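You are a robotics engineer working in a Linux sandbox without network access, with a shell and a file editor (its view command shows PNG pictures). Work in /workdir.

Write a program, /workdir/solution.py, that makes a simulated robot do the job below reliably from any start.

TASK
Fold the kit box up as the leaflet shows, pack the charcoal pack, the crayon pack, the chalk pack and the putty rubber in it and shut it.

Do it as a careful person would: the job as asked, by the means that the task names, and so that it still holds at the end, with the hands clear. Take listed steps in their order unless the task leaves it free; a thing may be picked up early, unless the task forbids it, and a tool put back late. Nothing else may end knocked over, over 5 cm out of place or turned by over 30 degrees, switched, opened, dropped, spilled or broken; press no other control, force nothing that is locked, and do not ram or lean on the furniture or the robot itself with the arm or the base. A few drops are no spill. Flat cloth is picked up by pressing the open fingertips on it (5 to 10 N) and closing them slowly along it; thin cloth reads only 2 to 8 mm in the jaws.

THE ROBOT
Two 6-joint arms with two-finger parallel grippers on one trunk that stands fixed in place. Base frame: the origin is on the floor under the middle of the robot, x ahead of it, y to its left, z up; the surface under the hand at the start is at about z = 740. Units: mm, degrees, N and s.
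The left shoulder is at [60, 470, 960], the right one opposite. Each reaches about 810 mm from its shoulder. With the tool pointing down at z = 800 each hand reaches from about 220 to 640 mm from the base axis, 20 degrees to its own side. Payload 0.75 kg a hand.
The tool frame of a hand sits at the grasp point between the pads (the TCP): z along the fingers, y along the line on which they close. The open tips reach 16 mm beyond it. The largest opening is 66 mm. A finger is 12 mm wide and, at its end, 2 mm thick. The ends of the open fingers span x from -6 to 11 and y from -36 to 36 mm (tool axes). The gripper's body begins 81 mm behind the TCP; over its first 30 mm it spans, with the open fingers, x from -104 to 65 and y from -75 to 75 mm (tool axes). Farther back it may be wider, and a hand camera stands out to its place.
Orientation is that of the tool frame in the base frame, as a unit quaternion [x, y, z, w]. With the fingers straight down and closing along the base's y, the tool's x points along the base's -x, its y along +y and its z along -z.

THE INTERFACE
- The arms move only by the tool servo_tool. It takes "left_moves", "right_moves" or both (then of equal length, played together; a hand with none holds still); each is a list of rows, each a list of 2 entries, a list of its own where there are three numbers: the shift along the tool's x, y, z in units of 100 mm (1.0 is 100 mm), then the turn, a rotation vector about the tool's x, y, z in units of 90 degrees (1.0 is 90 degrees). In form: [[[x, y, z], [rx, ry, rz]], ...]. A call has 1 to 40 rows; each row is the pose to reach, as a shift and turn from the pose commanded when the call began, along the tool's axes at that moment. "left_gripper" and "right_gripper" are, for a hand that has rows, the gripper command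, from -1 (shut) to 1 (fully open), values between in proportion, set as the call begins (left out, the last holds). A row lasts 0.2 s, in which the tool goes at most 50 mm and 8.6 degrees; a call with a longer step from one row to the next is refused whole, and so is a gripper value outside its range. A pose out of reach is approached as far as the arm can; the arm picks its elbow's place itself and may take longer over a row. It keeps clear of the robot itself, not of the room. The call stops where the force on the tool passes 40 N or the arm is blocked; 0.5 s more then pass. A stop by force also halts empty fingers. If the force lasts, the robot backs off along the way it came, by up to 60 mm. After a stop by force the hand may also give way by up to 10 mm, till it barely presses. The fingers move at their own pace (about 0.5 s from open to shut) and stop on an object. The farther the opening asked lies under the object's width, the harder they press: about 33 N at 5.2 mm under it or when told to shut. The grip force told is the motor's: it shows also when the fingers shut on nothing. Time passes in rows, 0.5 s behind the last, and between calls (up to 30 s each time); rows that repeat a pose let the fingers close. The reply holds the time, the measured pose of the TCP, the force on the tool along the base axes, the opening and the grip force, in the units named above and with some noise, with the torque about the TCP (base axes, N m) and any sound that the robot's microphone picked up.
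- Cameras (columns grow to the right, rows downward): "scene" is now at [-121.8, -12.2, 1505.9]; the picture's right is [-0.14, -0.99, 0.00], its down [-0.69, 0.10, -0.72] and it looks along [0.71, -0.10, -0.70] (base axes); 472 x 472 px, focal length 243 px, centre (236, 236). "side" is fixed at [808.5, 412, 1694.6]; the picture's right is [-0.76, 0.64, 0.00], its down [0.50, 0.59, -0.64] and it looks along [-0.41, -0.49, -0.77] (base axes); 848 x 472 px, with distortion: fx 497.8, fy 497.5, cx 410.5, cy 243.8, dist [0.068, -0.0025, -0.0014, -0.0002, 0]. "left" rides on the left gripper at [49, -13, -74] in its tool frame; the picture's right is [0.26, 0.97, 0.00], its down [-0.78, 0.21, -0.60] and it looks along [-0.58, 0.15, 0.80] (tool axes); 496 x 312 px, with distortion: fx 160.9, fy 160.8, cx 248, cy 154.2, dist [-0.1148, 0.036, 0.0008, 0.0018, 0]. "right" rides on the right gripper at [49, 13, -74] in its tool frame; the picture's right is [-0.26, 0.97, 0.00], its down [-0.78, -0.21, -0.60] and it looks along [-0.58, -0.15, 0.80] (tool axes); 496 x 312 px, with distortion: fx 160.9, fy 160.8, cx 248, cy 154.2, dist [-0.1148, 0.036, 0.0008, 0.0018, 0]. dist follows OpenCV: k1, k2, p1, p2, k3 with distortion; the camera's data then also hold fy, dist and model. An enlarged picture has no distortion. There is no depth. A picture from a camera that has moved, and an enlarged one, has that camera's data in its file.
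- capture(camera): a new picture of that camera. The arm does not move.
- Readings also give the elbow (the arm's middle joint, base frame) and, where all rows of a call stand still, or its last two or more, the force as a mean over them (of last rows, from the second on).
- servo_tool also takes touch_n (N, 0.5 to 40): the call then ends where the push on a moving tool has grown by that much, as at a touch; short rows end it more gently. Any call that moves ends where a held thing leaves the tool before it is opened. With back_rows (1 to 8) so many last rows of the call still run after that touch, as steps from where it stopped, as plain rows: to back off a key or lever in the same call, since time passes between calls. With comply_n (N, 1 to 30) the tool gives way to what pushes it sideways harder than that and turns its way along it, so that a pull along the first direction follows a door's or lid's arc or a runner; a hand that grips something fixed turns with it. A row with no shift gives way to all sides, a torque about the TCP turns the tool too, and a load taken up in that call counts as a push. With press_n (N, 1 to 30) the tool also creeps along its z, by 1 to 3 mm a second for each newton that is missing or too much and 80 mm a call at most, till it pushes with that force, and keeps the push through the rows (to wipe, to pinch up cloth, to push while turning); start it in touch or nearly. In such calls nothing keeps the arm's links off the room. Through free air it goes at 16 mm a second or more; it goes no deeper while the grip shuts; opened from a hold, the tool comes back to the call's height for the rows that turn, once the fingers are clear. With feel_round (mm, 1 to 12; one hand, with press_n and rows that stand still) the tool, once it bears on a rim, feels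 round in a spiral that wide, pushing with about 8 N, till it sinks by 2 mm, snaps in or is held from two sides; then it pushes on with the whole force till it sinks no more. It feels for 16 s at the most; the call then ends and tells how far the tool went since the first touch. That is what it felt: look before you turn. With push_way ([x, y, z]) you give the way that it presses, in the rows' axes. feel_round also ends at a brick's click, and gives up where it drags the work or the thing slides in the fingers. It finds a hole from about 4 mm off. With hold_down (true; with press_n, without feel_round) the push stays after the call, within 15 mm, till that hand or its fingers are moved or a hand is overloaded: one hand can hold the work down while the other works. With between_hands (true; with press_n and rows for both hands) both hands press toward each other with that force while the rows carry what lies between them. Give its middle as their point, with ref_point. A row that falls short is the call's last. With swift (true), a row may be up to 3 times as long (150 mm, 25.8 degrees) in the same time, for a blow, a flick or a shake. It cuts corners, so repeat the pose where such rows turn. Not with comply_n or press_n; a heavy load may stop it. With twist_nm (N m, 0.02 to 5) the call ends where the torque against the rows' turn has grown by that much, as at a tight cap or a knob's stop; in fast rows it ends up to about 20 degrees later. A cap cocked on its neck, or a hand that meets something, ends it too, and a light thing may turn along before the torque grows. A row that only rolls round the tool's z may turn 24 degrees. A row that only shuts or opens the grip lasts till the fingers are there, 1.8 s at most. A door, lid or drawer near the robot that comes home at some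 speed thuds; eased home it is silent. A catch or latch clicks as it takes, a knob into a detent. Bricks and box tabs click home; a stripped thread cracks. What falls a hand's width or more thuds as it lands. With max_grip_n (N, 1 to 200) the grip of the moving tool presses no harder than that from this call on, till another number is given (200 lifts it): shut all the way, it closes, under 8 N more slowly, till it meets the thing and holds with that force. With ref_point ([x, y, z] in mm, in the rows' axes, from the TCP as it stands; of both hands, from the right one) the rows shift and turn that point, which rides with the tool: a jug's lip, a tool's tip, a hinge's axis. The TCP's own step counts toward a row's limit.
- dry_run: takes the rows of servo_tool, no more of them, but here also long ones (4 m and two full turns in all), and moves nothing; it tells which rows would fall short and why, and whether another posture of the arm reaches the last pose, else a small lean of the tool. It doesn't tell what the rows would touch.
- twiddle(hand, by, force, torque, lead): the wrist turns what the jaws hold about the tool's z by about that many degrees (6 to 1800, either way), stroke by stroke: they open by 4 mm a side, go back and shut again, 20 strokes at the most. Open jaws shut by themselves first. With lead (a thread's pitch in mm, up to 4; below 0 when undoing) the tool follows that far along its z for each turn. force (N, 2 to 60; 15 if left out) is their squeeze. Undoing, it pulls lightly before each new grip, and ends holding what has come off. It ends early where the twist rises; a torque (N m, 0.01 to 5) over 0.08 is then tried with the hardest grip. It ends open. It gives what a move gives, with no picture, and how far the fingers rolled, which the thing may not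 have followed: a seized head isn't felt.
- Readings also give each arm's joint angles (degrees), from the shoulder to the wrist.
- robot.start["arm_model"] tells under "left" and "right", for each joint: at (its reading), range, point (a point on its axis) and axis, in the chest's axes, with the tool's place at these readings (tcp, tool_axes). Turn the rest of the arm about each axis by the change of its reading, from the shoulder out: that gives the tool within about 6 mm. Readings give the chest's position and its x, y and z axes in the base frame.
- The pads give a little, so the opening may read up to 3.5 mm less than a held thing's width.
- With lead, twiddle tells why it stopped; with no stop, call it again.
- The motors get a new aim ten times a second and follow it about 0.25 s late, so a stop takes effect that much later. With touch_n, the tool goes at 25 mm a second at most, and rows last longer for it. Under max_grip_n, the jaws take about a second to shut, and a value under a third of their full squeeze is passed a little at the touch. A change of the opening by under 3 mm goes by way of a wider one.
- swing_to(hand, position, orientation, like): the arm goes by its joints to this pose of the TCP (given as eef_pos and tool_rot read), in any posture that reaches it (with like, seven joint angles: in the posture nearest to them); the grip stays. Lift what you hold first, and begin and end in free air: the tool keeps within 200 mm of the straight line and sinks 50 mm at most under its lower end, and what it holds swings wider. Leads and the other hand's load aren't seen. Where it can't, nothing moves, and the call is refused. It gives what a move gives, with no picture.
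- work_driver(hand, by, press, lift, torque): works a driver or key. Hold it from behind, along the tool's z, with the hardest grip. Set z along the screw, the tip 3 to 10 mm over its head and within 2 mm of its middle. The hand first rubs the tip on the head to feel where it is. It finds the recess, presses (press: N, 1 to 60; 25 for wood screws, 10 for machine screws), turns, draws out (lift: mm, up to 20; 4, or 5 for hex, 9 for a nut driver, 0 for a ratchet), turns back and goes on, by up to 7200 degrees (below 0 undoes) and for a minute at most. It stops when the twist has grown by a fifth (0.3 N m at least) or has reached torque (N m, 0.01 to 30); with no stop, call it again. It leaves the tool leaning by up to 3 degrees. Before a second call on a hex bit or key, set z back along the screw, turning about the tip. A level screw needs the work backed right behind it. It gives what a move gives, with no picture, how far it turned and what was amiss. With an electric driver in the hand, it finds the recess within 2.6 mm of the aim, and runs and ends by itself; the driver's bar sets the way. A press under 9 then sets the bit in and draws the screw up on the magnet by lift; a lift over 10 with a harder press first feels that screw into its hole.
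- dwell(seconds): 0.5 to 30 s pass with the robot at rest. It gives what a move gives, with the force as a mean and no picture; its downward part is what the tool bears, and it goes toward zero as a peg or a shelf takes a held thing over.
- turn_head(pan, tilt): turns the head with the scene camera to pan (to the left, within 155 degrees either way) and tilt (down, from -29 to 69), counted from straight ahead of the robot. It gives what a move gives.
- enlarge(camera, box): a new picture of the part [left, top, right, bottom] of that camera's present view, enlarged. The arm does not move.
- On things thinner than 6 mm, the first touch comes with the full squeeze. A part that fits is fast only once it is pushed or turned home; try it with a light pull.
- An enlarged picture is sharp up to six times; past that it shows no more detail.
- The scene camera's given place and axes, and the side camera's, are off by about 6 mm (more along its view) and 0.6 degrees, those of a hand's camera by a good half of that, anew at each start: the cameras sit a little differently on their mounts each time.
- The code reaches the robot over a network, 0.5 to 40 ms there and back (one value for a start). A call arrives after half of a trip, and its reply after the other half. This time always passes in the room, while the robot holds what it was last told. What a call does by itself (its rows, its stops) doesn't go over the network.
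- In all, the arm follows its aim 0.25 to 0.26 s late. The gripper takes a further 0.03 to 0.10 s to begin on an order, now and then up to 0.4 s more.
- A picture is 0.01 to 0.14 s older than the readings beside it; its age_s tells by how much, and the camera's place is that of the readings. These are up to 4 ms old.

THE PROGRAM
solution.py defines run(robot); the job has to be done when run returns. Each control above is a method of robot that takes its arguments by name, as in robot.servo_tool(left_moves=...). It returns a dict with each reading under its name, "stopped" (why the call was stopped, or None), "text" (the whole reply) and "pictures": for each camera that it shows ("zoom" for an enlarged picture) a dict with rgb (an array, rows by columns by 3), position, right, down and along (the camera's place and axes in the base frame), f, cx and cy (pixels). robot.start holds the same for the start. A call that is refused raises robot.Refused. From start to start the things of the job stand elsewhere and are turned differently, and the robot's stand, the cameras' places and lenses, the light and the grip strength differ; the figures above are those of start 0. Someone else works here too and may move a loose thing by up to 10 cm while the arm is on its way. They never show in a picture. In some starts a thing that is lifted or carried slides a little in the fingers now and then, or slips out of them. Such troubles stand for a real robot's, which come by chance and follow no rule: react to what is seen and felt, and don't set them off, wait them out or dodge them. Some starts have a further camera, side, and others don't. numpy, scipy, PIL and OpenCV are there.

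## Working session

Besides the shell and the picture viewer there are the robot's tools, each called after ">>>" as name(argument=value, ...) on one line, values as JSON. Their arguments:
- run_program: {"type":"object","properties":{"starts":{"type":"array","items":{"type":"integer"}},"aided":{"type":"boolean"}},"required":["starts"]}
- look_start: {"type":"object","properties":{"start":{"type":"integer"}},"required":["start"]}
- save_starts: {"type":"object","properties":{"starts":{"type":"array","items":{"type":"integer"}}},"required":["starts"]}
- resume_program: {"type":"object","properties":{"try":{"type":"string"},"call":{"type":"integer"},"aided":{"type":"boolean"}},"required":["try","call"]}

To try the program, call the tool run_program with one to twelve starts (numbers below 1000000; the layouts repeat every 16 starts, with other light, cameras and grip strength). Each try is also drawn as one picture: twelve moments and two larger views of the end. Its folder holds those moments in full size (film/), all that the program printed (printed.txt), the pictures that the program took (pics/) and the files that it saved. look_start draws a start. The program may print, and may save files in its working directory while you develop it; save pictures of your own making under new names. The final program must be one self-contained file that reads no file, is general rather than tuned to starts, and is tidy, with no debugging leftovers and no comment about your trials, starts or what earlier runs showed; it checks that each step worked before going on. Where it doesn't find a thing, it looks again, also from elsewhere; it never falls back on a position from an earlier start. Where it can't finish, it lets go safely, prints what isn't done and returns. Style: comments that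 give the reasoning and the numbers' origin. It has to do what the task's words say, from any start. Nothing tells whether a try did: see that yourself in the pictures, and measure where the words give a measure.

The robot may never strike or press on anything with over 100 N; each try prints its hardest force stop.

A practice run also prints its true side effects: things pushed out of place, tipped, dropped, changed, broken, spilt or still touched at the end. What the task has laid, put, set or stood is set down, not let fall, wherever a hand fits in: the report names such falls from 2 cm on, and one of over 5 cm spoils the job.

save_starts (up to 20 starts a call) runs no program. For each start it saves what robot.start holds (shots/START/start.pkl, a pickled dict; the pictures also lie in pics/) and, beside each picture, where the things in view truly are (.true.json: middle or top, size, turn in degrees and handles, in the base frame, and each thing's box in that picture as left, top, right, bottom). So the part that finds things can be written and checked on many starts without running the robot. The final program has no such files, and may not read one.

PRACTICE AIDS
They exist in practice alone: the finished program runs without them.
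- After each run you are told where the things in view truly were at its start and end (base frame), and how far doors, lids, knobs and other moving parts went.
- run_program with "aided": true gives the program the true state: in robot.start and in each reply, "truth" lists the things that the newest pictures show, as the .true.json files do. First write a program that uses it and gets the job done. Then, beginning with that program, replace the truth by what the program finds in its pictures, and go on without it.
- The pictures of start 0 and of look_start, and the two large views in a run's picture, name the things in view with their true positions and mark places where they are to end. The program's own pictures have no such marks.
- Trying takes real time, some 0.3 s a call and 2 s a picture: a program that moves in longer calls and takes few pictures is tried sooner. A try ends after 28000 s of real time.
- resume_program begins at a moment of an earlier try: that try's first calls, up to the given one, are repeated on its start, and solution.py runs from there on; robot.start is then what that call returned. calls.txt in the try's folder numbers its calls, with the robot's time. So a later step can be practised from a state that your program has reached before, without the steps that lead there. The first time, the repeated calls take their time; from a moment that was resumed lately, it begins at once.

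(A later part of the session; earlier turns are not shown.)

View /workdir/pics/o.png

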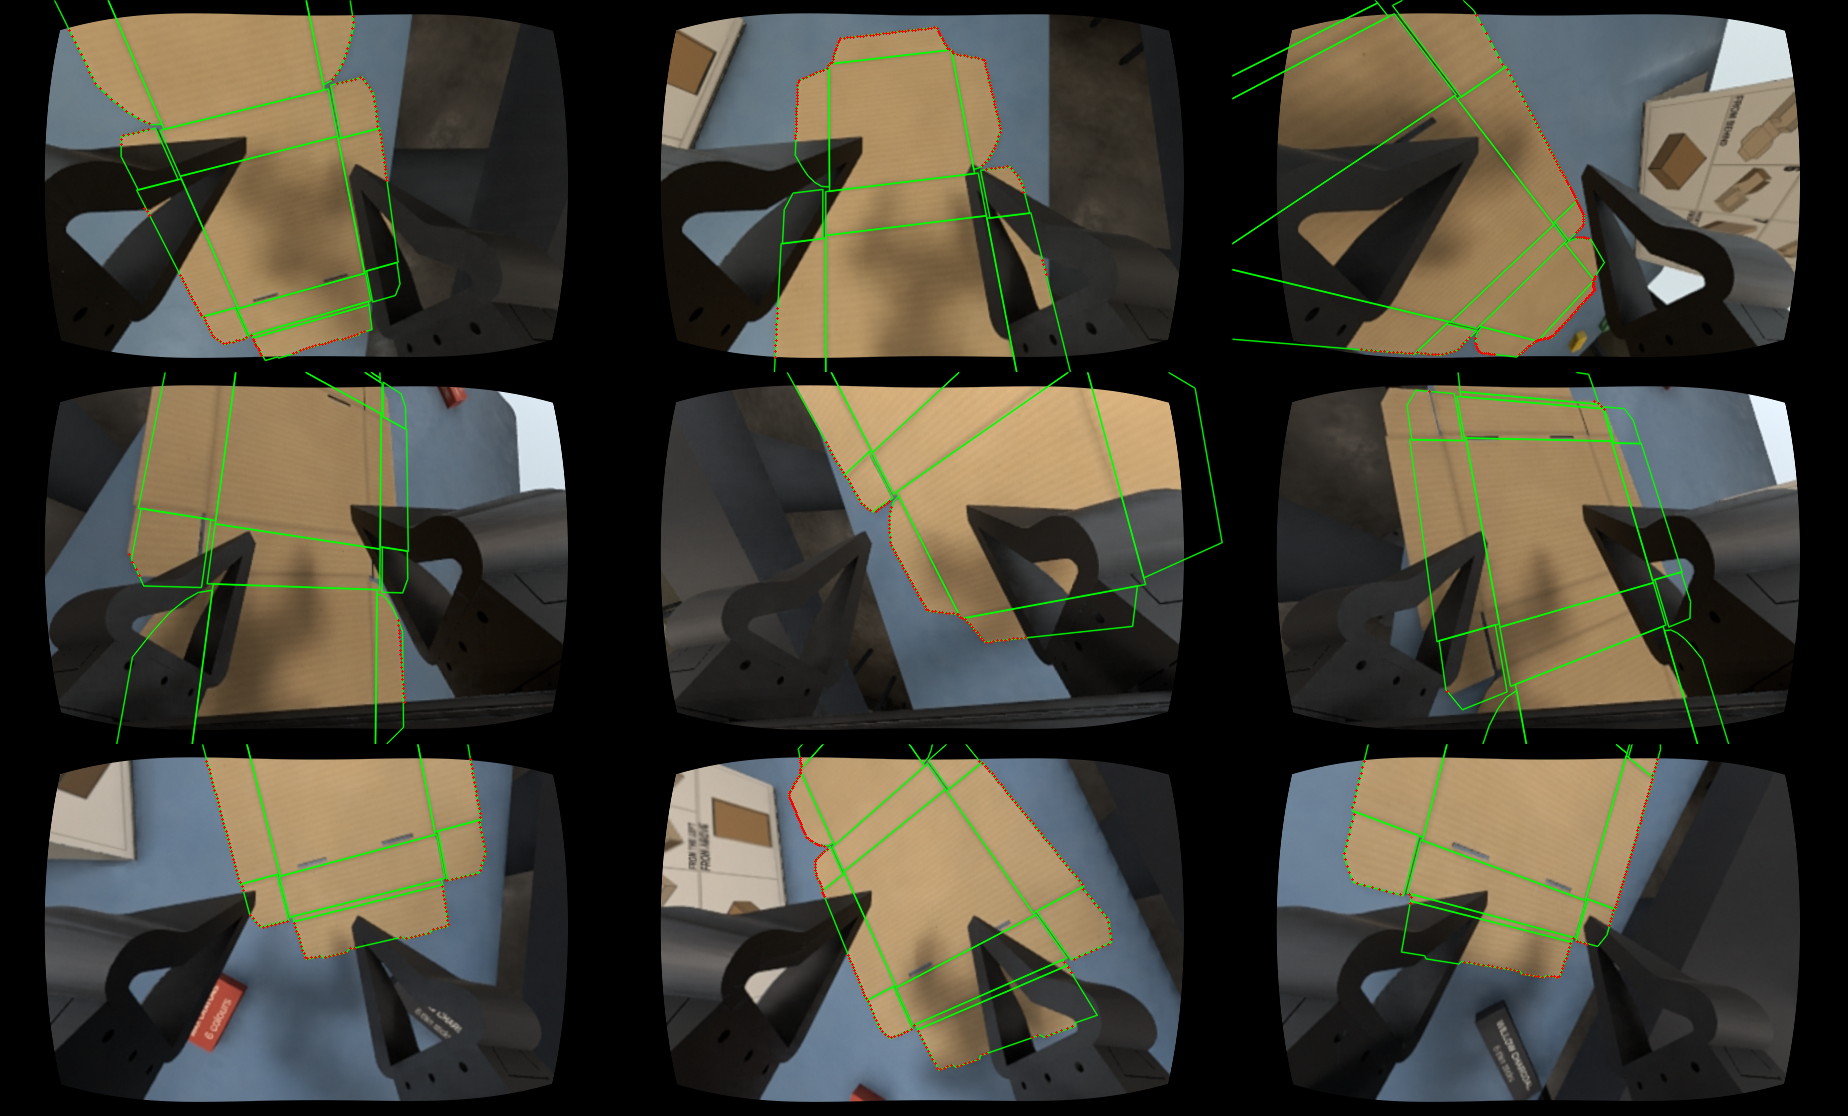

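```bash
cd /workdir && ls && ls tools runs && cat tools/lib1.py
```

```text
log.pkl
pics
runs
shots
solution.py
start0
tools
views.pkl
runs:
002_start0
003_start13
004_start13
005_start13
006_start13
006_start4
007_start4
008_start4
009_start4
010_start4
011_start13
012_start13
013_start2
014_start13
014_start4

tools:
common.py
e1.py
e2.py
e3.py
e4.py
e5.py
e6.py
fitj.py
fitviews.py
lib0.py
lib1.py
mock.py
mont.py
vis.py
import numpy as np, cv2, pickle, time
from scipy.spatial.transform import Rotation as Rot
np.set_printoptions(precision=1,suppress=True,linewidth=200)
def unit(v):
    v=np.asarray(v,float); return v/np.linalg.norm(v)
def frame(z,y):
    z=unit(z); y=np.asarray(y,float); y=unit(y-(y@z)*z)
    return np.column_stack([np.cross(y,z),y,z])
def rotv(v): return Rot.from_rotvec(v).as_matrix()
def logR(R): return Rot.from_matrix(R).as_rotvec()
def Rz(a): c,s=np.cos(a),np.sin(a); return np.array([[c,-s,0],[s,c,0],[0,0,1.]])
def Ry(a): c,s=np.cos(a),np.sin(a); return np.array([[c,0,s],[0,1,0],[-s,0,c]])
def Rx(a): c,s=np.cos(a),np.sin(a); return np.array([[1,0,0],[0,c,-s],[0,s,c]])
def sind(a): return np.sin(np.radians(a))
def cosd(a): return np.cos(np.radians(a))
DOWN=frame([0,0,-1],[0,1,0]); UP=np.array([0,0,1.])
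LIM=np.array([[-175,175],[-104,70],[2,178],[-175,175],[-105,126],[-175,175.]])
def ik(name,p,R):
    sg=1 if name=='right' else -1
    w=np.asarray(p,float)-199.7*R[:,2]-np.array([60,-470*sg,960.])
    a,bb=305.85,300.; d=np.linalg.norm(w); r=np.hypot(w[0],w[1])
    c=(d*d-a*a-bb*bb)/(2*a*bb)
    if abs(c)>1: return []
    th=np.arccos(c); q1=np.arctan2(w[1],w[0])
    up=np.arctan2(r,w[2])-np.arctan2(bb*np.sin(th),a+bb*np.cos(th))
    M=(Rz(q1)@Ry(up+th)).T@R; out=[]
    for s in (1,-1):
        q6=s*np.arccos(np.clip(M[2,2],-1,1)); q5=np.arctan2(s*M[1,2],s*M[0,2]); q7=np.arctan2(s*M[2,1],-s*M[2,0])
        q=np.degrees([sg*q1,up-0.19595,th+0.19595,sg*q5,q6,sg*q7])
        out.append((q,min(np.min(q-LIM[:,0]),np.min(LIM[:,1]-q),606-d)))
    return out
def chain(name,q):
    sg=1 if name=='right' else -1
    q=np.radians(q); A=Rz(sg*q[0]); s=np.array([60,-470*sg,960.])
    B=A@Ry(q[1]); e=s+B@np.array([59.55,0,300.])
    C=B@Ry(q[2]); w=e+C[:,2]*300
    D=C@Rz(sg*q[3]); E=D@Ry(q[4]); R=E@Rz(sg*q[5])
    axes=np.array([sg*UP,A[:,1],A[:,1],sg*C[:,2],D[:,1],sg*R[:,2]])
    return w+199.7*R[:,2],R,axes,np.array([s,s,e,w,w,w])
def fk(name,q): return chain(name,q)[:2]
def iknear(name,p,R,q0):
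    s=ik(name,p,R)
    if not s: raise ValueError(f'out of reach {name} {p}')
    return min(s,key=lambda a:np.abs(a[0]-q0).sum())[0]
def sagfric(name,q):
    p,R,ax,o=chain(name,q)
    def arm(i,P): return -np.cross(ax[i],P-o[i])[2]/1000
    e,w=o[2],o[3]; t=w+100*R[:,2]
    sag=np.array([0,0.32*arm(1,e)+1.23*arm(1,w)+1.46*arm(1,t),0.28*arm(2,w)+1.07*arm(2,t),4.3*arm(3,t),2.1*arm(4,t),0])
    return sag,np.array([.16,.28+1.7*abs(arm(1,t)),.42,.17,.28,.18])
KP=np.array([8,4.6,4.0,3,3,1.])   # N m per degree
def q6(h): return np.delete(h.q,2)

class Hand:
    def __init__(s,name): s.name=name; s.s=np.zeros(6); s.bias=np.zeros(6); s.g=66.
    def tip(s,k,w=None):
        w=s.g if w is None else w
        return np.array([2.5,k*w/2,16.])
class Bot:
    def __init__(s,robot):
        s.r=robot; s.h={n:Hand(n) for n in ('left','right')}; s.L=s.h['left']; s.R=s.h['right']
        s.n=0; s.take(robot.start)
        for h in s.h.values(): s.sync(h)
    def sync(s,h):
        h.cp=h.p.copy(); h.cR=h.R.copy(); h.dp=h.p.copy(); h.dR=h.R.copy(); h.dq=iknear(h.name,h.p,h.R,q6(h)); h.s=np.zeros(6)
    def take(s,r):
        s.last=r
        if 'left_eef_pos' in r:
            s.t=r['t']
            for n,h in s.h.items():
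                h.p=np.array(r[n+'_eef_pos'],float); h.R=Rot.from_quat(r[n+'_tool_rot']).as_matrix()
                h.F=np.array(r[n+'_ft_force'],float); h.w=r[n+'_width']; h.q=np.array(r[n+'_joint angles'])
            if 'sound' in r['text'] or 'click' in r['text'] or 'hear' in r['text']: print('SOUND',s.n,[l for l in r['text'].split('\n') if 'sound' in l or 'click' in l or 'hear' in l])
        return r
    def call(s,name,**kw):
        s.n+=1
        return s.take(getattr(s.r,name)(**kw))
    def logit(s,r):
        s.log=getattr(s,'log',[])
        for h in s.h.values(): s.log.append(dict(n=s.n,h=h.name,q=q6(h),p=h.p,R=h.R,cp=h.cp,cR=h.cR,F=h.F,M=r[h.name+'_moment']))
        pickle.dump(s.log,open('log.pkl','wb'))
    def swing(s,h,p,R):
        sol=[a for a in ik(h.name,p,R) if a[1]>0]
        q=min(sol,key=lambda a:abs(a[0][3]))[0]
        qc=q-sagfric(h.name,q)[0]; cp,cR=fk(h.name,qc)
        r=s.call('swing_to',hand=h.name,position=cp.tolist(),orientation=Rot.from_matrix(cR).as_quat().tolist(),like=np.insert(qc,2,0).tolist())
        h.cp,h.cR=cp,cR; h.dp=np.array(p,float); h.dR=R; h.dq=q; h.s=np.zeros(6)
        if r['stopped']: print('STOP swing',r['stopped']); s.sync(h)
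        return r
    def jline(s,h,p,R):
        q=iknear(h.name,p,R,h.dq); q0=h.dq
        for n in range(1,200):
            P=[fk(h.name,q0+(q-q0)*k/n) for k in range(n+1)]
            if all(np.linalg.norm(a[0]-c[0])<24 and np.degrees(np.linalg.norm(logR(a[1].T@c[1])))<5.5 for a,c in zip(P,P[1:])): return P[1:]
    def jgo(s,h,p,R,grip=None): return s.rows({h:s.jline(h,p,R)},None if grip is None else {h:grip})
    def comp(s,h,P):
        """rows that make the reading follow the poses P"""
        out=[]
        for p,R in P:
            q=iknear(h.name,p,R,h.dq); d=q-h.dq
            h.s=np.clip(h.s+d/0.15,-1,1)
            sag,f=sagfric(h.name,q); out.append(fk(h.name,q-sag+h.s*f+h.bias))
            h.dq,h.dp,h.dR=q,np.array(p,float),R
        return out
    def rows(s,paths,grip=None,**kw):
        n=max(len(v) for v in paths.values())
        C={h:s.comp(h,P+[P[-1]]*(n-len(P))) for h,P in paths.items()}
        for i0 in range(0,n,40):
            a=dict(kw)
            for h,P in C.items():
                a[h.name+'_moves']=[[(h.cR.T@(p-h.cp)/100).tolist(),(logR(h.cR.T@R)/(np.pi/2)).tolist()] for p,R in P[i0:i0+40]]
                if grip and h in grip: h.g=grip[h]; a[h.name+'_gripper']=float(np.clip(grip[h]/33-1,-1,1))
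            r=s.call('servo_tool',**a)
            for h,P in C.items(): h.cp,h.cR=P[i0:i0+40][-1]
            extra=[l for l in r['text'].split('\n') if not l.startswith(('t:','left_','right_','chest','head','stops so')) and 'joints allow' not in l]
            if any(extra) and not r['stopped']: print('TEXT',s.n,extra)
            if not r['stopped']: s.logit(r)
            if r['stopped']:
                print('STOP',s.n,r['stopped'])
                for h in paths: s.sync(h)
                return r
        return r
    def line(s,h,way,step=18,turn=4.5):
        out=[]; p0,R0=h.dp,h.dR
        for p,R in way:
            p=np.array(p,float); R=R0 if R is None else R
            w=logR(R0.T@R); n=int(max(1,np.ceil(max(np.linalg.norm(p-p0)/step,np.degrees(np.linalg.norm(w))/turn))))
            out+=[(p0+(p-p0)*k/n,R0@rotv(w*k/n)) for k in range(1,n+1)]
            p0,R0=p,R
        return out
    def go(s,h,p,R=None,step=18,grip=None,**kw):
        return s.rows({h:s.line(h,[(p,R)],step)},None if grip is None else {h:grip},**kw)
    def via(s,h,way,step=18,grip=None,**kw):
        return s.rows({h:s.line(h,way,step)},None if grip is None else {h:grip},**kw)
    def show(s,h,tag='',B=None,k=0):
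        t=h.p+h.R@h.tip(k); e=t-(h.dp+h.dR@h.tip(k))
        print(f'[{s.n}] {tag} {h.name[0]} tip',t if B is None else B.inv(t),'err',e if B is None else B.M.T@e,'F',h.F if B is None else B.M.T@h.F,'w',h.w)
    def zoom(s,cam,P,half):
        c=s.r.start['pictures'][cam]; d=np.array(P,float)-c['position']; z=d@c['along']
        u=c['cx']+c['f']*(d@c['right'])/z; v=c['cy']+c['f']*(d@c['down'])/z; k=c['f']*half/z
        H,W=c['rgb'].shape[:2]
        return s.call('enlarge',camera=cam,box=[int(max(0,u-k*W/H)),int(max(0,v-k)),int(min(W,u+k*W/H)),int(min(H,v+k))])
class Box:
    def __init__(s,c,yaw):
        s.c=np.array([c[0],c[1],740.]); s.M=Rz(np.radians(yaw))
    def P(s,u,v,z=0): return s.c+s.M@np.array([u,v,z],float)
    def D(s,u,v,z=0): return s.M@np.array([u,v,z],float)
    def inv(s,p): return s.M.T@(np.asarray(p)-s.c)
def truth(b,cam='scene'):
    r=b.call('capture',camera=cam); return {t['name']:t for t in r['truth']}
def angles(T): return {k[8:]:round(t['now']) for k,t in T.items() if 'now' in t and abs(t['now'])>0.6}, T.get('kit box',{}).get('centre'), T.get('kit box',{}).get('yaw'), T.get('kit box',{}).get('tilt')
def lower(b,h,press=3.,B=None,k=0):
    """down in steps till the tip stays behind by press mm"""
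    e0=None
    for i in range(20):
        z=h.p[2]; b.go(h,h.dp-[0,0,2]); e=h.p[2]-h.dp[2]
        if i>0 and e>press and z-h.p[2]<0.7: break
    b.show(h,'low',B,k)
```

```bash
cd /workdir && cat tools/vis.py && cat tools/fitviews.py && cat tools/e4.py && cat tools/e5.py
```

```text
# ---- the blank: name -> (parent, point on the crease, direction in which the panel runs, outline)
def _mirror(P): return [(-u,v) for u,v in P[::-1]]
def _sym(P): return P+_mirror(P)
def _flipv(P): return [(u,-v) for u,v in P[::-1]]
_SIDE=[(96.5,-98.5),(149.6,-98.5),(149.6,98.5),(96.5,98.5)]
_EAR=[(100.2,98.2),(147.9,98.2),(147.9,138.2),(137.9,157.9),(100.2,157.9)]
_WING=[(91.9,160),(102,162.1),(110.3,168.2),(119.4,178.1),(127.7,191.3),(137,208.7),(137,323.5),(91.9,340.5)]
PANELS={
 'base':(None,None,None,_sym([(96.5,-101.5),(96.5,101.5)])),
 'side+':('base',(96.5,0),(1,0),_SIDE),'side-':('base',(-96.5,0),(-1,0),_mirror(_SIDE)),
 'fear+':('side+',(0,-98.2),(0,-1),_flipv(_EAR)),'fear-':('side-',(0,-98.2),(0,-1),_mirror(_flipv(_EAR))),
 'bear+':('side+',(0,98.2),(0,1),_EAR),'bear-':('side-',(0,98.2),(0,1),_mirror(_EAR)),
 'front':('base',(0,-101.5),(0,-1),_sym([(97.9,-154.6),(97.9,-101.5)])),
 'top':('front',(0,-154.6),(0,-1),_sym([(93.7,-161.4),(93.7,-154.6)])),
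 'inner':('top',(0,-161.4),(0,-1),_sym([(34.6,-213),(36.8,-216),(68.4,-216),(70.3,-213),(90.5,-213),(93.7,-161.4)])),
 'back':('base',(0,101.5),(0,1),_sym([(96.5,101.5),(96.5,154.6)])),
 'lid':('back',(0,154.6),(0,1),_sym([(91.9,154.6),(91.9,347.6)])),
 'wing+':('lid',(91.9,0),(1,0),_WING),'wing-':('lid',(-91.9,0),(-1,0),_mirror(_WING)),
 'flap':('lid',(0,347.6),(0,1),_sym([(86.5,347.6),(75.5,392.6)])),
}
HALF=1.5
def panel_frames(ang):
    """name -> (R, t): flat coordinates (mid-plane at z = 0) to box coordinates (table at z = 0)"""
    F={'base':(np.eye(3),np.array([0,0,HALF]))}
    for n,(par,pt,d,_) in PANELS.items():
        if par is None: continue
        a=np.radians(ang.get(n,0.)); c,s=np.cos(a),np.sin(a); dx,dy=d
        H=np.array([[1+(c-1)*dx*dx,0,-s*dx],[0,1+(c-1)*dy*dy,-s*dy],[s*dx,s*dy,c]])
        o=np.array([pt[0],pt[1],0.]); R,t=F[par]; F[n]=(R@H,t+R@(o-H@o))
    return F
def _samples(step=5.):
    pan,pts,out=[],[],[]
    for i,(n,(_,_,_,P)) in enumerate(PANELS.items()):
        P=np.array(P,float)
        for a,c in zip(P,np.roll(P,-1,0)):
            l=np.linalg.norm(c-a); k=int(l/step)
            if l<6: continue
            e=(c-a)/l
            for j in range(k): pan.append(i); pts.append([*(a+(c-a)*(j+.5)/k),0]); out.append([e[1],-e[0],0])
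    return np.array(pan),np.array(pts),np.array(out)
S_PAN,S_PT,S_OUT=_samples()
NAMES=list(PANELS)
def model_points(ang,idx=slice(None)):
    F=panel_frames(ang); R=np.array([F[n][0] for n in NAMES])[S_PAN[idx]]; t=np.array([F[n][1] for n in NAMES])[S_PAN[idx]]
    return np.einsum('nij,nj->ni',R,S_PT[idx])+t,np.einsum('nij,nj->ni',R,S_OUT[idx]),R[:,:,2]

class View:
    """an undistorted picture with its pinhole camera"""
    def __init__(s,pic):
        rgb=pic['rgb']; s.f=pic['f']; s.c=np.array([pic['cx'],pic['cy']])-.5; s.valid=None
        if 'dist' in pic:
            H,W=rgb.shape[:2]; K=np.array([[pic['f'],0,s.c[0]],[0,pic['fy'],s.c[1]],[0,0,1]]); m=(60,30) if pic['dist'][0]<0 else (0,0)
            s.c=s.c+m; K2=np.array([[s.f,0,s.c[0]],[0,s.f,s.c[1]],[0,0,1]])
            mx,my=cv2.initUndistortRectifyMap(K,np.array(pic['dist'],float),None,K2,(W+2*m[0],H+2*m[1]),cv2.CV_32FC1)
            rgb=cv2.remap(rgb,mx,my,cv2.INTER_LINEAR)
        s.rgb=rgb; s.p=np.array(pic['position'],float)
        U,_,V=np.linalg.svd(np.column_stack([pic['right'],pic['down'],pic['along']])); s.R=U@V
        g=cv2.GaussianBlur(rgb.astype(np.float32),(0,0),.6)
        s.chroma=(g[...,0]-g[...,2])/(g[...,0]+g[...,2]+16); s.size=np.array(rgb.shape[1::-1])
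    def px(s,C): return s.c+s.f*C[...,:2]/np.maximum(C[...,2:],1e-3)
def clip_near(C,near=12.):
    out=[]
    for a,c in zip(C,np.roll(C,-1,0)):
        if a[2]>=near: out.append(a)
        if (a[2]>=near)!=(c[2]>=near): out.append(a+(c-a)*(near-a[2])/(c[2]-a[2]))
    return np.array(out)
def render(view,R,t,ang):
    """mask of the blank; R, t take box coordinates to the camera's"""
    m=np.zeros(view.rgb.shape[:2],np.uint8); F=panel_frames(ang)
    for n,(_,_,_,P) in PANELS.items():
        for z in (-HALF,0,HALF):
            C=clip_near((np.c_[P,np.full(len(P),z)]@F[n][0].T+F[n][1])@R.T+t)
            if len(C)>2: cv2.fillPoly(m,[np.round(view.px(C)*8).astype(np.int32)],1,shift=3)
    return m
def sample(img,uv):
    sh=uv.shape[:-1]; uv=uv.reshape(sh[0],-1,2).astype(np.float32)
    return cv2.remap(img,uv[...,0],uv[...,1],cv2.INTER_LINEAR,borderValue=0).reshape(sh+img.shape[2:])
def match_outline(view,R,t,ang,reach,card=.10,table=-.06):
    """for the model's outline points: (index, side of the card, image normal, matched pixel), and how many were looked for"""
    P,O,N=model_points(ang); C=P@R.T+t; O=O@R.T; N=N@R.T
    uv=view.px(C); e=view.px(C+np.cross(N,O))-uv; n=np.c_[e[:,1],-e[:,0]]/np.maximum(np.linalg.norm(e,axis=1),1e-6)[:,None]
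    n*=np.sign(np.sum(n*(view.px(C+O)-uv),1)+1e-9)[:,None]
    side=np.sign(np.sum(n*(view.px(C+N)-uv),1)+1e-9); uv=view.px(C+HALF*side[:,None]*N)
    m=render(view,R,t,ang).astype(np.float32); gap=np.clip(5*view.f/np.maximum(C[:,2],20),3,8)[:,None]
    ok=(C[:,2]>20)&np.all((uv>3)&(uv<view.size-4),1)&(sample(m,uv+2.2*n)<.5)&(sample(m,uv+gap*n)<.5)
    idx=np.nonzero(ok)[0]
    if not len(idx): return idx,side[idx],n[idx],uv[idx],idx
    o=np.arange(-reach-4,reach+4.01,.5); prof=sample(view.chroma,uv[idx,None]+o[None,:,None]*n[idx,None])
    cs=np.c_[np.zeros(len(idx)),np.cumsum(prof,1)]; k=np.arange(8,len(o)-8)
    inn=(cs[:,k-2]-cs[:,k-8])/6; out=(cs[:,k+9]-cs[:,k+3])/6
    step=(cs[:,k]-cs[:,k-3]-cs[:,k+4]+cs[:,k+1])/3
    sc=np.where((inn>card)&(out<table),step,0)*(1-.4*(o[k]/(reach+1))**2)
    j=sc.argmax(1); r=np.arange(len(idx)); good=(sc[r,j]>.04)&(j>0)&(j<len(k)-1)
    j=np.clip(j,1,len(k)-2); a,c,d=step[r,j-1],step[r,j],step[r,j+1]
    off=o[k[j]]+.5*np.clip(.5*(a-d)/np.minimum(a-2*c+d,-1e-6),-1,1)
    i=idx[good]
    return i,side[i],n[i],(uv[idx]+off[:,None]*n[idx])[good],idx
def fit(views,unpack,x0,sigma,reaches=(24,16,10,6,4,3)):
    """Gauss-Newton on the outline.  unpack(x) -> ([(R, t) for each view], angles); sigma: prior spread round x0."""
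    x=np.array(x0,float); sigma=np.array(sigma,float)
    for reach in reaches:
        poses,ang=unpack(x); M=[match_outline(v,R,t,ang,reach) for v,(R,t) in zip(views,poses)]
        def res(x):
            poses,ang=unpack(x); P,_,N=model_points(ang); out=[]
            for v,(R,t),(i,side,n,uv,_) in zip(views,poses,M):
                out.append(np.sum(n*(v.px((P[i]+HALF*side[:,None]*N[i])@R.T+t)-uv),1))
            return np.concatenate(out)
        for it in range(3):
            r=res(x); J=np.column_stack([(res(x+1e-3*s*e)-r)/1e-3 for s,e in zip(sigma,np.eye(len(x)))])
            sc=max(.7,reach/3/(1+it)); w=1/(1+(r/sc)**2)**2/(3*sc)**2
            A=J.T@(w[:,None]*J)+np.eye(len(x)); x=x-sigma*np.linalg.solve(A,J.T@(w*r)+(x-x0)/sigma)
    r=res(x)
    return x,dict(n=int(np.sum(np.abs(r)<1.5)),of=sum(len(m[4]) for m in M),rms=float(np.sqrt(np.mean(np.minimum(r*r,4)))) if len(r) else 9.,sd=sigma*np.sqrt(np.diag(np.linalg.inv(A))),M=M)
def draw(view,R,t,ang,M=None,k=2):
    im=cv2.resize(view.rgb,None,fx=k,fy=k,interpolation=cv2.INTER_CUBIC); F=panel_frames(ang)
    for n,(_,_,_,P) in PANELS.items():
        C=clip_near((np.c_[P,np.full(len(P),HALF)]@F[n][0].T+F[n][1])@R.T+t)
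        if len(C)>2: cv2.polylines(im,[np.round(((view.px(C)+.5)*k-.5)*8).astype(np.int32)],True,(0,255,0),1,cv2.LINE_AA,shift=3)
    if M is not None:
        for p in M[3]: cv2.circle(im,tuple(np.round((p+.5)*k-.5).astype(int)),1,(255,0,0),-1)
    return im
exec(open('tools/lib1.py').read()); exec(open('tools/vis.py').read())
from PIL import Image
ims=[]; out={}
for run,c,yaw in (('014_start4',(412,35),-164.5),('014_start13',(373,-8),-166.6)):
    log=pickle.load(open(f'runs/{run}/views.pkl','rb')); B=Box(c,yaw)
    for d in log:
        v=View(d['pic']); tip=d['p']+d['R']@[2.5,0,16]
        def unpack(x):
            E=rotv(np.radians(x[3:])); Rc=E@v.R; pc=tip+x[:3]+E@(v.p-tip)
            return [(Rc.T@B.M,Rc.T@(B.c-pc))],{}
        t=time.time(); x,info=fit([v],unpack,np.zeros(6),[8,8,8,4,4,4]); d['x']=x; d['sd']=info['sd']; d['n']=info['n']; d['of']=info['of']
        print(d['h'][0],x,info['n'],info['of'],round(info['rms'],2),info['sd'],'q',d['q'].round(0))
        d['Rc']=v.R; d['pc']=v.p; del d['pic']
        ims.append(draw(v,*unpack(x)[0][0],{},info['M'][0],1))
    out[run]=log
pickle.dump(out,open('/tmp/views.pkl','wb'))
Image.fromarray(np.vstack([np.hstack(ims[i*3:i*3+3]) for i in (0,6,12)])).save('pics/o.png')
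def hz(b,h,P,half=25):
    c=b.r.start['pictures'][h.name]; sg=1 if h.name=='left' else -1
    d=np.array(P)-[49,-13*sg,-74]; z=d@[-.58,.15*sg,.8]; u=248+161*(d@[.26*sg,.97,0])/z; v=154+161*(d@[-.78,.21*sg,-.6])/z
    r=b.call('enlarge',camera=h.name,box=[int(u-half*1.6),int(v-half),int(u+half*1.6),int(v+half)])
    return {t['name']:t for t in r['truth']}
def run(robot):
    b=Bot(robot); L,R=b.L,b.R
    T={t['name']:t for t in robot.start['truth']}; B=Box(T['kit box']['centre'],T['kit box']['yaw'])
    RR=frame(B.D(-0.6,-0.8,-1),B.D(-1,0.5,0)); RR=frame(RR[:,2],np.cross(RR[:,2],UP))
    b.swing(L,[380,350,900],DOWN)
    P=B.P(0,-118,0)-RR@R.tip(0)
    b.swing(R,P+80*UP,RR); b.go(R,P+8*UP,grip=0); b.go(R,P-22*UP,step=4); b.show(R,'',B)
    for tilt,u in ((12,0),(30,0)):
        RL=frame(B.D(0,sind(tilt),-cosd(tilt)),B.D(0,-1,0)); k=1; L.g=66
        at=lambda v,z: B.P(u,v,z)-RL@L.tip(k,66)
        b.jgo(L,at(-235,40),RL,grip=66)
        b.go(L,at(-222,8)); b.show(L,'',B,k)
        for i in range(12):
            z=L.p[2]; b.go(L,L.dp-1.5*UP)
            if i>1 and z-L.p[2]<0.4 and L.F[2]>6: break
        b.show(L,'low',B,k); hz(b,L,L.tip(1))
        p0=L.dp.copy(); Y=L.dR[:,1]
        for w in (58,50,42,36):
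            b.go(L,p0+UP*Y[2]*(66-w)/2,grip=w); b.show(L,'in',B,k)
        print(angles(hz(b,L,L.tip(1))))
        p0=L.dp.copy()
        for i in range(1,7):
            b.go(L,p0+B.D(0,0.3*i,2.5*i),step=2); b.show(L,'up',B,k)
            if i<5: print(angles(hz(b,L,L.tip(1))))
        print(angles(truth(b,'left')))
        b.go(L,at(-230,40))
def ang(b,cam='scene'):
    T=truth(b,cam)
    return angles(T)[0],angles(T)[1:3],'kit box lid flap' in T
def run(robot):
    b=Bot(robot); L,R=b.L,b.R
    T={t['name']:t for t in robot.start['truth']}; B=Box(T['kit box']['centre'],T['kit box']['yaw']-.4)
    z=B.D(-0.3,0.6,-1); RL=frame(z,np.cross(z,UP))
    b.swing(R,[380,-400,900],DOWN)
    P=B.P(0,235,0)-RL@L.tip(0)
    b.swing(L,P+80*UP,RL); b.go(L,P+8*UP,grip=0); b.go(L,P-18*UP+B.D(4,-8,0),step=4); b.show(L,'',B)
    T=truth(b); B=Box(T['kit box']['centre'],T['kit box']['yaw']-.4); print(angles(T))
    RR=frame(B.D(0,-sind(30),-cosd(30)),B.D(0,-1,0)); k=-1
    at=lambda v,z,w=66: B.P(0,v,z)-RR@R.tip(k,w)
    b.jgo(R,at(408,30),RR,grip=66)
    b.go(R,at(405,8)); b.show(R,'',B,k)
    for i in range(12):
        z=R.p[2]; b.go(R,R.dp-1.5*UP)
        if i>1 and z-R.p[2]<0.4 and R.F[2]>6: break
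    b.show(R,'low',B,k); z0=B.inv(R.p+R.R@R.tip(k))[2]
    p0=R.dp.copy(); Y=k*R.dR[:,1]
    for w in (56,46,36,24):
        b.go(R,p0+UP*Y[2]*(66-w)/2,grip=w); b.show(R,'in',B,k)
    def arc(a,r=37): return at(347.6+r*cosd(a),z0+r*sind(a),24)
    for a in (0,4,8,12,20,30):
        b.go(R,arc(a),step=2); b.show(R,str(a),B,k); print(ang(b,'right'))
    for top in (60,90,120,150):
        b.via(R,[(arc(a,33 if a<95 else 38),None) for a in range(30,top+1,10)]); b.show(R,str(top),B,k); print(ang(b,'right'))
        b.via(R,[(arc(a,33),None) for a in range(top-10,9,-10)]); print('   released',ang(b,'right'))
    b.call('dwell',seconds=20); print(ang(b,'right'))
```

```bash
cd /workdir && tail -45 runs/010_start4/printed.txt; cat shots/4/pics/000_scene.true.json | head -c 3500; cat tools/mock.py
```

```text
[4]  r tip [  -7.4 -125.4    4.1] err [-7.4 -7.4 26.1] F [13.4 11.9 23.2] w 0.0
[6]  l tip [   0.1 -222.9    8.5] err [ 0.1 -0.9  0.5] F [ 3.8 -5.7  3.8] w 65.8
[13] low l tip [  -0.7 -221.    -0.4] err [-0.7  1.   2.1] F [ 4.8 -7.3  7.9] w 65.8
[15] in l tip [  -1.2 -216.8   -0.6] err [-1.2  1.2  1.9] F [ 2.9 -5.8  9.5] w 58.7
[16] in l tip [  -1.2 -212.8   -0.4] err [-1.2  1.4  2.1] F [ 4.7 -7.7  8.6] w 50.4
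[17] in l tip [  -2.3 -210.5   -0.6] err [-2.3 -0.3  1.9] F [ 2.3 -8.7 13. ] w 43.8
[18] in l tip [  -3.6 -208.7   -0.7] err [-3.6 -1.4  1.8] F [  0.3 -10.6  12.3] w 37.8
({}, [415.0, 34.0, 741.0], -165.0, 0)
[20] up l tip [  -3.4 -209.7   -0.5] err [-3.4 -2.7 -0.5] F [-4.3 -2.4 -4.7] w 36.6
({}, [415.0, 34.0, 741.0], -165.0, 0)
[22] up l tip [  -3.4 -209.3    0.2] err [-3.4 -2.6 -2.3] F [-3.8 -2.2 -6.7] w 36.8
({}, [415.0, 34.0, 741.0], -165.0, 0)
[24] up l tip [  -3.6 -209.4    3.4] err [-3.6 -3.  -1.6] F [-3.5 -3.2 -6.3] w 36.8
({'inner wall': 1, 'front wall': 1, 'wall top': 1}, [415.0, 34.0, 741.0], -165.0, 0)
[26] up l tip [  -2.1 -209.3    4.9] err [-2.1 -3.2 -2.6] F [-1.7 -4.2 -7. ] w 37.1
({'inner wall': 1, 'front wall': 1, 'wall top': 1}, [415.0, 34.0, 741.0], -165.0, 0)
[28] up l tip [  -0.8 -206.4    9. ] err [-0.8 -0.5 -1. ] F [-0.3 -1.4 -5.3] w 35.8
[29] up l tip [  -0.5 -205.4   11.8] err [-0.5  0.1 -0.7] F [ 0.5 -1.6 -5.9] w 35.8
({'inner wall': 1, 'front wall': 1, 'wall top': 1}, [415.0, 34.0, 741.0], -165.0, 0)
[33]  l tip [   0.  -222.9    8.7] err [ 0.  -0.9  0.7] F [ 3.1 -4.2  4.2] w 65.8
[41] low l tip [  -0.8 -220.4   -1.7] err [-0.8  1.6  2.3] F [  6.2 -11.   15.6] w 66.2
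[43] in l tip [  -0.6 -217.5   -2. ] err [-0.6  1.1  2. ] F [ 7.7 -9.1 12.8] w 58.3
[44] in l tip [  -1.7 -212.6   -1.8] err [-1.7  2.5  2.2] F [ 4.9 -8.7 13.2] w 50.6
[45] in l tip [  -1.8 -211.7   -2.1] err [-1.8 -0.1  1.9] F [ 6.8 -9.1 12. ] w 42.5
[46] in l tip [  -3.3 -209.4   -2.1] err [-3.3 -0.4  1.9] F [  6.3 -13.   16.2] w 37.4
({'inner wall': 1, 'front wall': 1, 'wall top': 2}, [416.0, 33.0, 741.0], -166.0, 0)
[48] up l tip [  -3.1 -210.2   -2.1] err [-3.1 -1.5 -0.6] F [-1.6 -2.2 -4.9] w 36.4
({'inner wall': 1, 'front wall': 2, 'wall top': 2}, [416.0, 33.0, 741.0], -166.0, 0)
[50] up l tip [  -2.2 -210.2   -0.6] err [-2.2 -1.8 -1.6] F [-1.4 -2.3 -6. ] w 36.4
({'inner wall': 1, 'front wall': 2, 'wall top': 2}, [416.0, 33.0, 741.0], -166.0, 0)
[52] up l tip [  -2.4 -209.7    1.8] err [-2.4 -1.6 -1.7] F [-0.7 -2.4 -6.3] w 36.6
({'inner wall': 2, 'front wall': 3, 'wall top': 2}, [416.0, 33.0, 741.0], -166.0, 0)
[54] up l tip [  -2.7 -209.2    4.3] err [-2.7 -1.4 -1.7] F [-2.2 -0.5 -7.1] w 36.9
({'inner wall': 3, 'front wall': 3, 'wall top': 3}, [416.0, 33.0, 741.0], -166.0, 0)
[56] up l tip [  -2.8 -209.     6.7] err [-2.8 -1.5 -1.8] F [-2.3 -2.4 -6.1] w 36.9
[57] up l tip [  -2.9 -208.5    9.7] err [-2.9 -1.3 -1.3] F [-3.6 -0.5 -6.3] w 36.9
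({'front wall': 4, 'inner wall': 5, 'wall top': 6}, [416.0, 33.0, 741.0], -166.0, 0)
{"time_s": 0.0, "things": [{"name": "kit box", "centre": [412.0, 35.0, 741.0], "size": [193.0, 203.0, 3.0], "yaw": -165.0, "tilt": 0, "foot_top_z": [740.0, 743.0], "box": [196, 182, 254, 229]}, {"name": "charcoal pack", "centre": [512.0, 430.0, 749.0], "size": [135.0, 36.0, 18.0], "yaw": -65.0, "tilt": 0, "foot_top_z": [740.0, 758.0], "box": [118, 177, 151, 195]}, {"name": "kit box inside", "top": [413.0, 33.0, 743.0], "size": [166.0, 166.0], "yaw": -165.0}, {"name": "crayon pack", "centre": [650.0, 365.0, 748.0], "size": [98.0, 52.0, 17.0], "yaw": 138.0, "tilt": 0, "foot_top_z": [740.0, 757.0], "box": [142, 154, 166, 173]}, {"name": "chalk pack", "centre": [631.0, -557.0, 750.0], "size": [86.0, 44.0, 20.0], "yaw": 45.0, "tilt": 0, "foot_top_z": [740.0, 760.0], "box": [338, 155, 360, 171]}, {"name": "putty rubber", "centre": [500.0, -499.0, 749.0], "size": [46.0, 40.0, 18.0], "yaw": 42.0, "tilt": 0, "foot_top_z": [740.0, 758.0], "box": [337, 178, 352, 191]}, {"name": "kit box front wall", "centre": [378.0, 158.0, 741.0], "moves": "turns", "axis": [0.96, 0.27, 0.0], "pivot": [385.0, 133.0, 741.0], "now": -0.0, "shut_open": [90.0, 0.0], "box": [184, 192, 206, 232]}, {"name": "kit box wall top", "centre": [370.0, 187.0, 741.0], "moves": "turns", "axis": [0.96, 0.27, 0.0], "pivot": [371.0, 184.0, 741.0], "now": -0.0, "shut_open": [90.0, 0.0], "box": [183, 195, 193, 232]}, {"name": "kit box right lid wing", "centre": [371.0, -241.0, 741.0], "handles": [[359.0, -257.0, 741.0]], "moves": "turns", "axis": [-0.27, 0.96, 0.0], "pivot": [391.0, -232.0, 741.0], "now": 0.0, "shut_open": [90.0, 0.0], "box": [268, 202, 308, 218]}, {"name": "kit box right back ear", "centre": [328.0, -121.0, 741.0], "handles":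 [[338.0, -142.0, 741.0]], "moves": "turns", "axis": [-0.96, -0.27, 0.0], "pivot": [319.0, -93.0, 741.0], "now": 0.0, "shut_open": [90.0, 0.0], "box": [254, 213, 271, 227]}, {"name": "kit box inner wall", "centre": [362.0, 215.0, 741.0], "handles": [[357.0, 233.0, 741.0]], "moves": "turns", "axis": [0.96, 0.27, 0.0], "pivot": [369.0, 190.0, 741.0], "now": 0.0, "shut_open": [90.0, 0.0], "box": [171, 196, 191, 234]}, {"name": "kit box lid", "centre": [479.0, -207.0, 741.0], "moves": "turns", "axis": [-0.96, -0.27, 0.0], "pivot": [454.0, -114.0, 741.0], "now": 0.0, "shut_open": [90.0, 0.0], "box": [252, 171, 309, 212]}, {"name": "kit box left front ear", "centre": [497.0, 190.0, 741.0], "handles": [[481.0, 210.0, 741.0]], "moves": "turns", "axis": [0.96, 0.27, 0.0], "pivot": [505.0, 162.0, 741.0], "now": -0.0, "shut_open": [90.0, 0.0], "box": [182, 183, 197, 195]}, {"name": "kit box back wall", "centre": [447.0, -89.0, 741.0], "moves": "turns", "axis": [-0.96, -0.27, 0.0], "pivot": [439.0, -63.0, 741.0], "now": -0.0, "shut_open": [90.0, 0.0], "box": [241, 179, 267, 216]}, {"name": "kit box right front ear", "centre": [260.0, 125.0, 741.0], "handles": [[258.0, 148.0, 741.0]], "moves": "turns", "axis": [0.96, 0.27, 0.0], "pivot": [267.0, 96.0, 741.0], "now": -0.0, "shut_open": [90.0, 0.0], "box": [192, 229, 210, 242]}, {"name": "kit box left side", "centre": [531.0, 68.0, 741.0], "moves": "turns", "axis": [0.27, -0.96, 0.0], "pivot": [505.0, 60.0, 741.0], "now": 0.0, "shut_open": [90.0, 0.0], "box": [195, 174, 240, 192]}]}"""kinematic stand-in for the robot: catches crashes, reach and row-limit errors before a real try"""
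import sys, pickle, json, glob, runpy, numpy as np
from scipy.spatial.transform import Rotation as Rot
ns={}; exec(open('/workdir/tools/lib1.py').read(),ns)
class Refused(Exception): pass
class Mock:
    Refused=Refused
    def __init__(s,n):
        s.start=pickle.load(open(f'/workdir/shots/{n}/start.pkl','rb')); T={}
        for f in glob.glob(f'/workdir/shots/{n}/pics/*.true.json'):
            for t in json.load(open(f))['things']: T[t['name']]=t
        s.start['truth']=list(T.values()); s.t=0; s.st={}
        for h in ('left','right'):
            s.st[h]=dict(p=np.array(s.start[h+'_eef_pos']),R=Rot.from_quat(s.start[h+'_tool_rot']).as_matrix(),w=66.,q=np.delete(s.start[h+'_joint angles'],2))
            s.st[h]['qm']=s.st[h]['q'].copy()
    def upd(s,h):
        a=s.st[h]; a['q']=ns['iknear'](h,a['p'],a['R'],a['q'])
        L=ns['LIM']
        if (a['q']<L[:,0]).any() or (a['q']>L[:,1]).any(): print('!! joint limit',h,a['q'])
        sag,f=ns['sagfric'](h,a['q']); a['qm']=np.clip(a['qm'],a['q']+sag-f,a['q']+sag+f)
    def reply(s):
        r=dict(s.start); r['t']=s.t; r['text']=''
        for h,a in s.st.items():
            p,R=ns['fk'](h,a['qm']); low=min((p+R@np.array([2.5,k*a['w']/2,16]))[2] for k in (-1,1)); d=max(0,740-low)
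            r[h+'_eef_pos']=(p+[0,0,d]).tolist(); r[h+'_tool_rot']=Rot.from_matrix(R).as_quat().tolist(); r[h+'_width']=a['w']
            r[h+'_ft_force']=[0,0,d]; r[h+'_joint angles']=np.insert(a['qm'],2,0).tolist()
        return r
    def swing_to(s,hand,position,orientation,like=None):
        a=s.st[hand]; a['p']=np.array(position); a['R']=Rot.from_quat(orientation).as_matrix()
        if like is not None: a['q']=np.delete(like,2)
        s.upd(hand); s.t+=2; return s.reply()
    def servo_tool(s,**kw):
        for h,a in s.st.items():
            if h+'_moves' not in kw: continue
            p0,R0=a['p'],a['R']; assert 1<=len(kw[h+'_moves'])<=40
            for t,w in kw[h+'_moves']:
                p=p0+R0@np.array(t)*100; R=R0@Rot.from_rotvec(np.array(w)*np.pi/2).as_matrix()
                if np.linalg.norm(p-a['p'])>50 or np.degrees(Rot.from_matrix(a['R'].T@R).magnitude())>8.6: raise Refused('row too long')
                a['p'],a['R']=p,R; s.upd(h)
            if h+'_gripper' in kw: a['w']=(kw[h+'_gripper']+1)*33
            n=len(kw[h+'_moves'])
        s.t+=.5+.2*n; return s.reply()
    def capture(s,camera): return s.reply()
    def enlarge(s,camera,box): return s.reply()
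    def dwell(s,seconds): return s.reply()
    def turn_head(s,pan,tilt): return s.reply()
if __name__=='__main__':
    m=Mock(int(sys.argv[1])); runpy.run_path('/workdir/solution.py')['run'](m); print('mock ok, t=',m.t)
```

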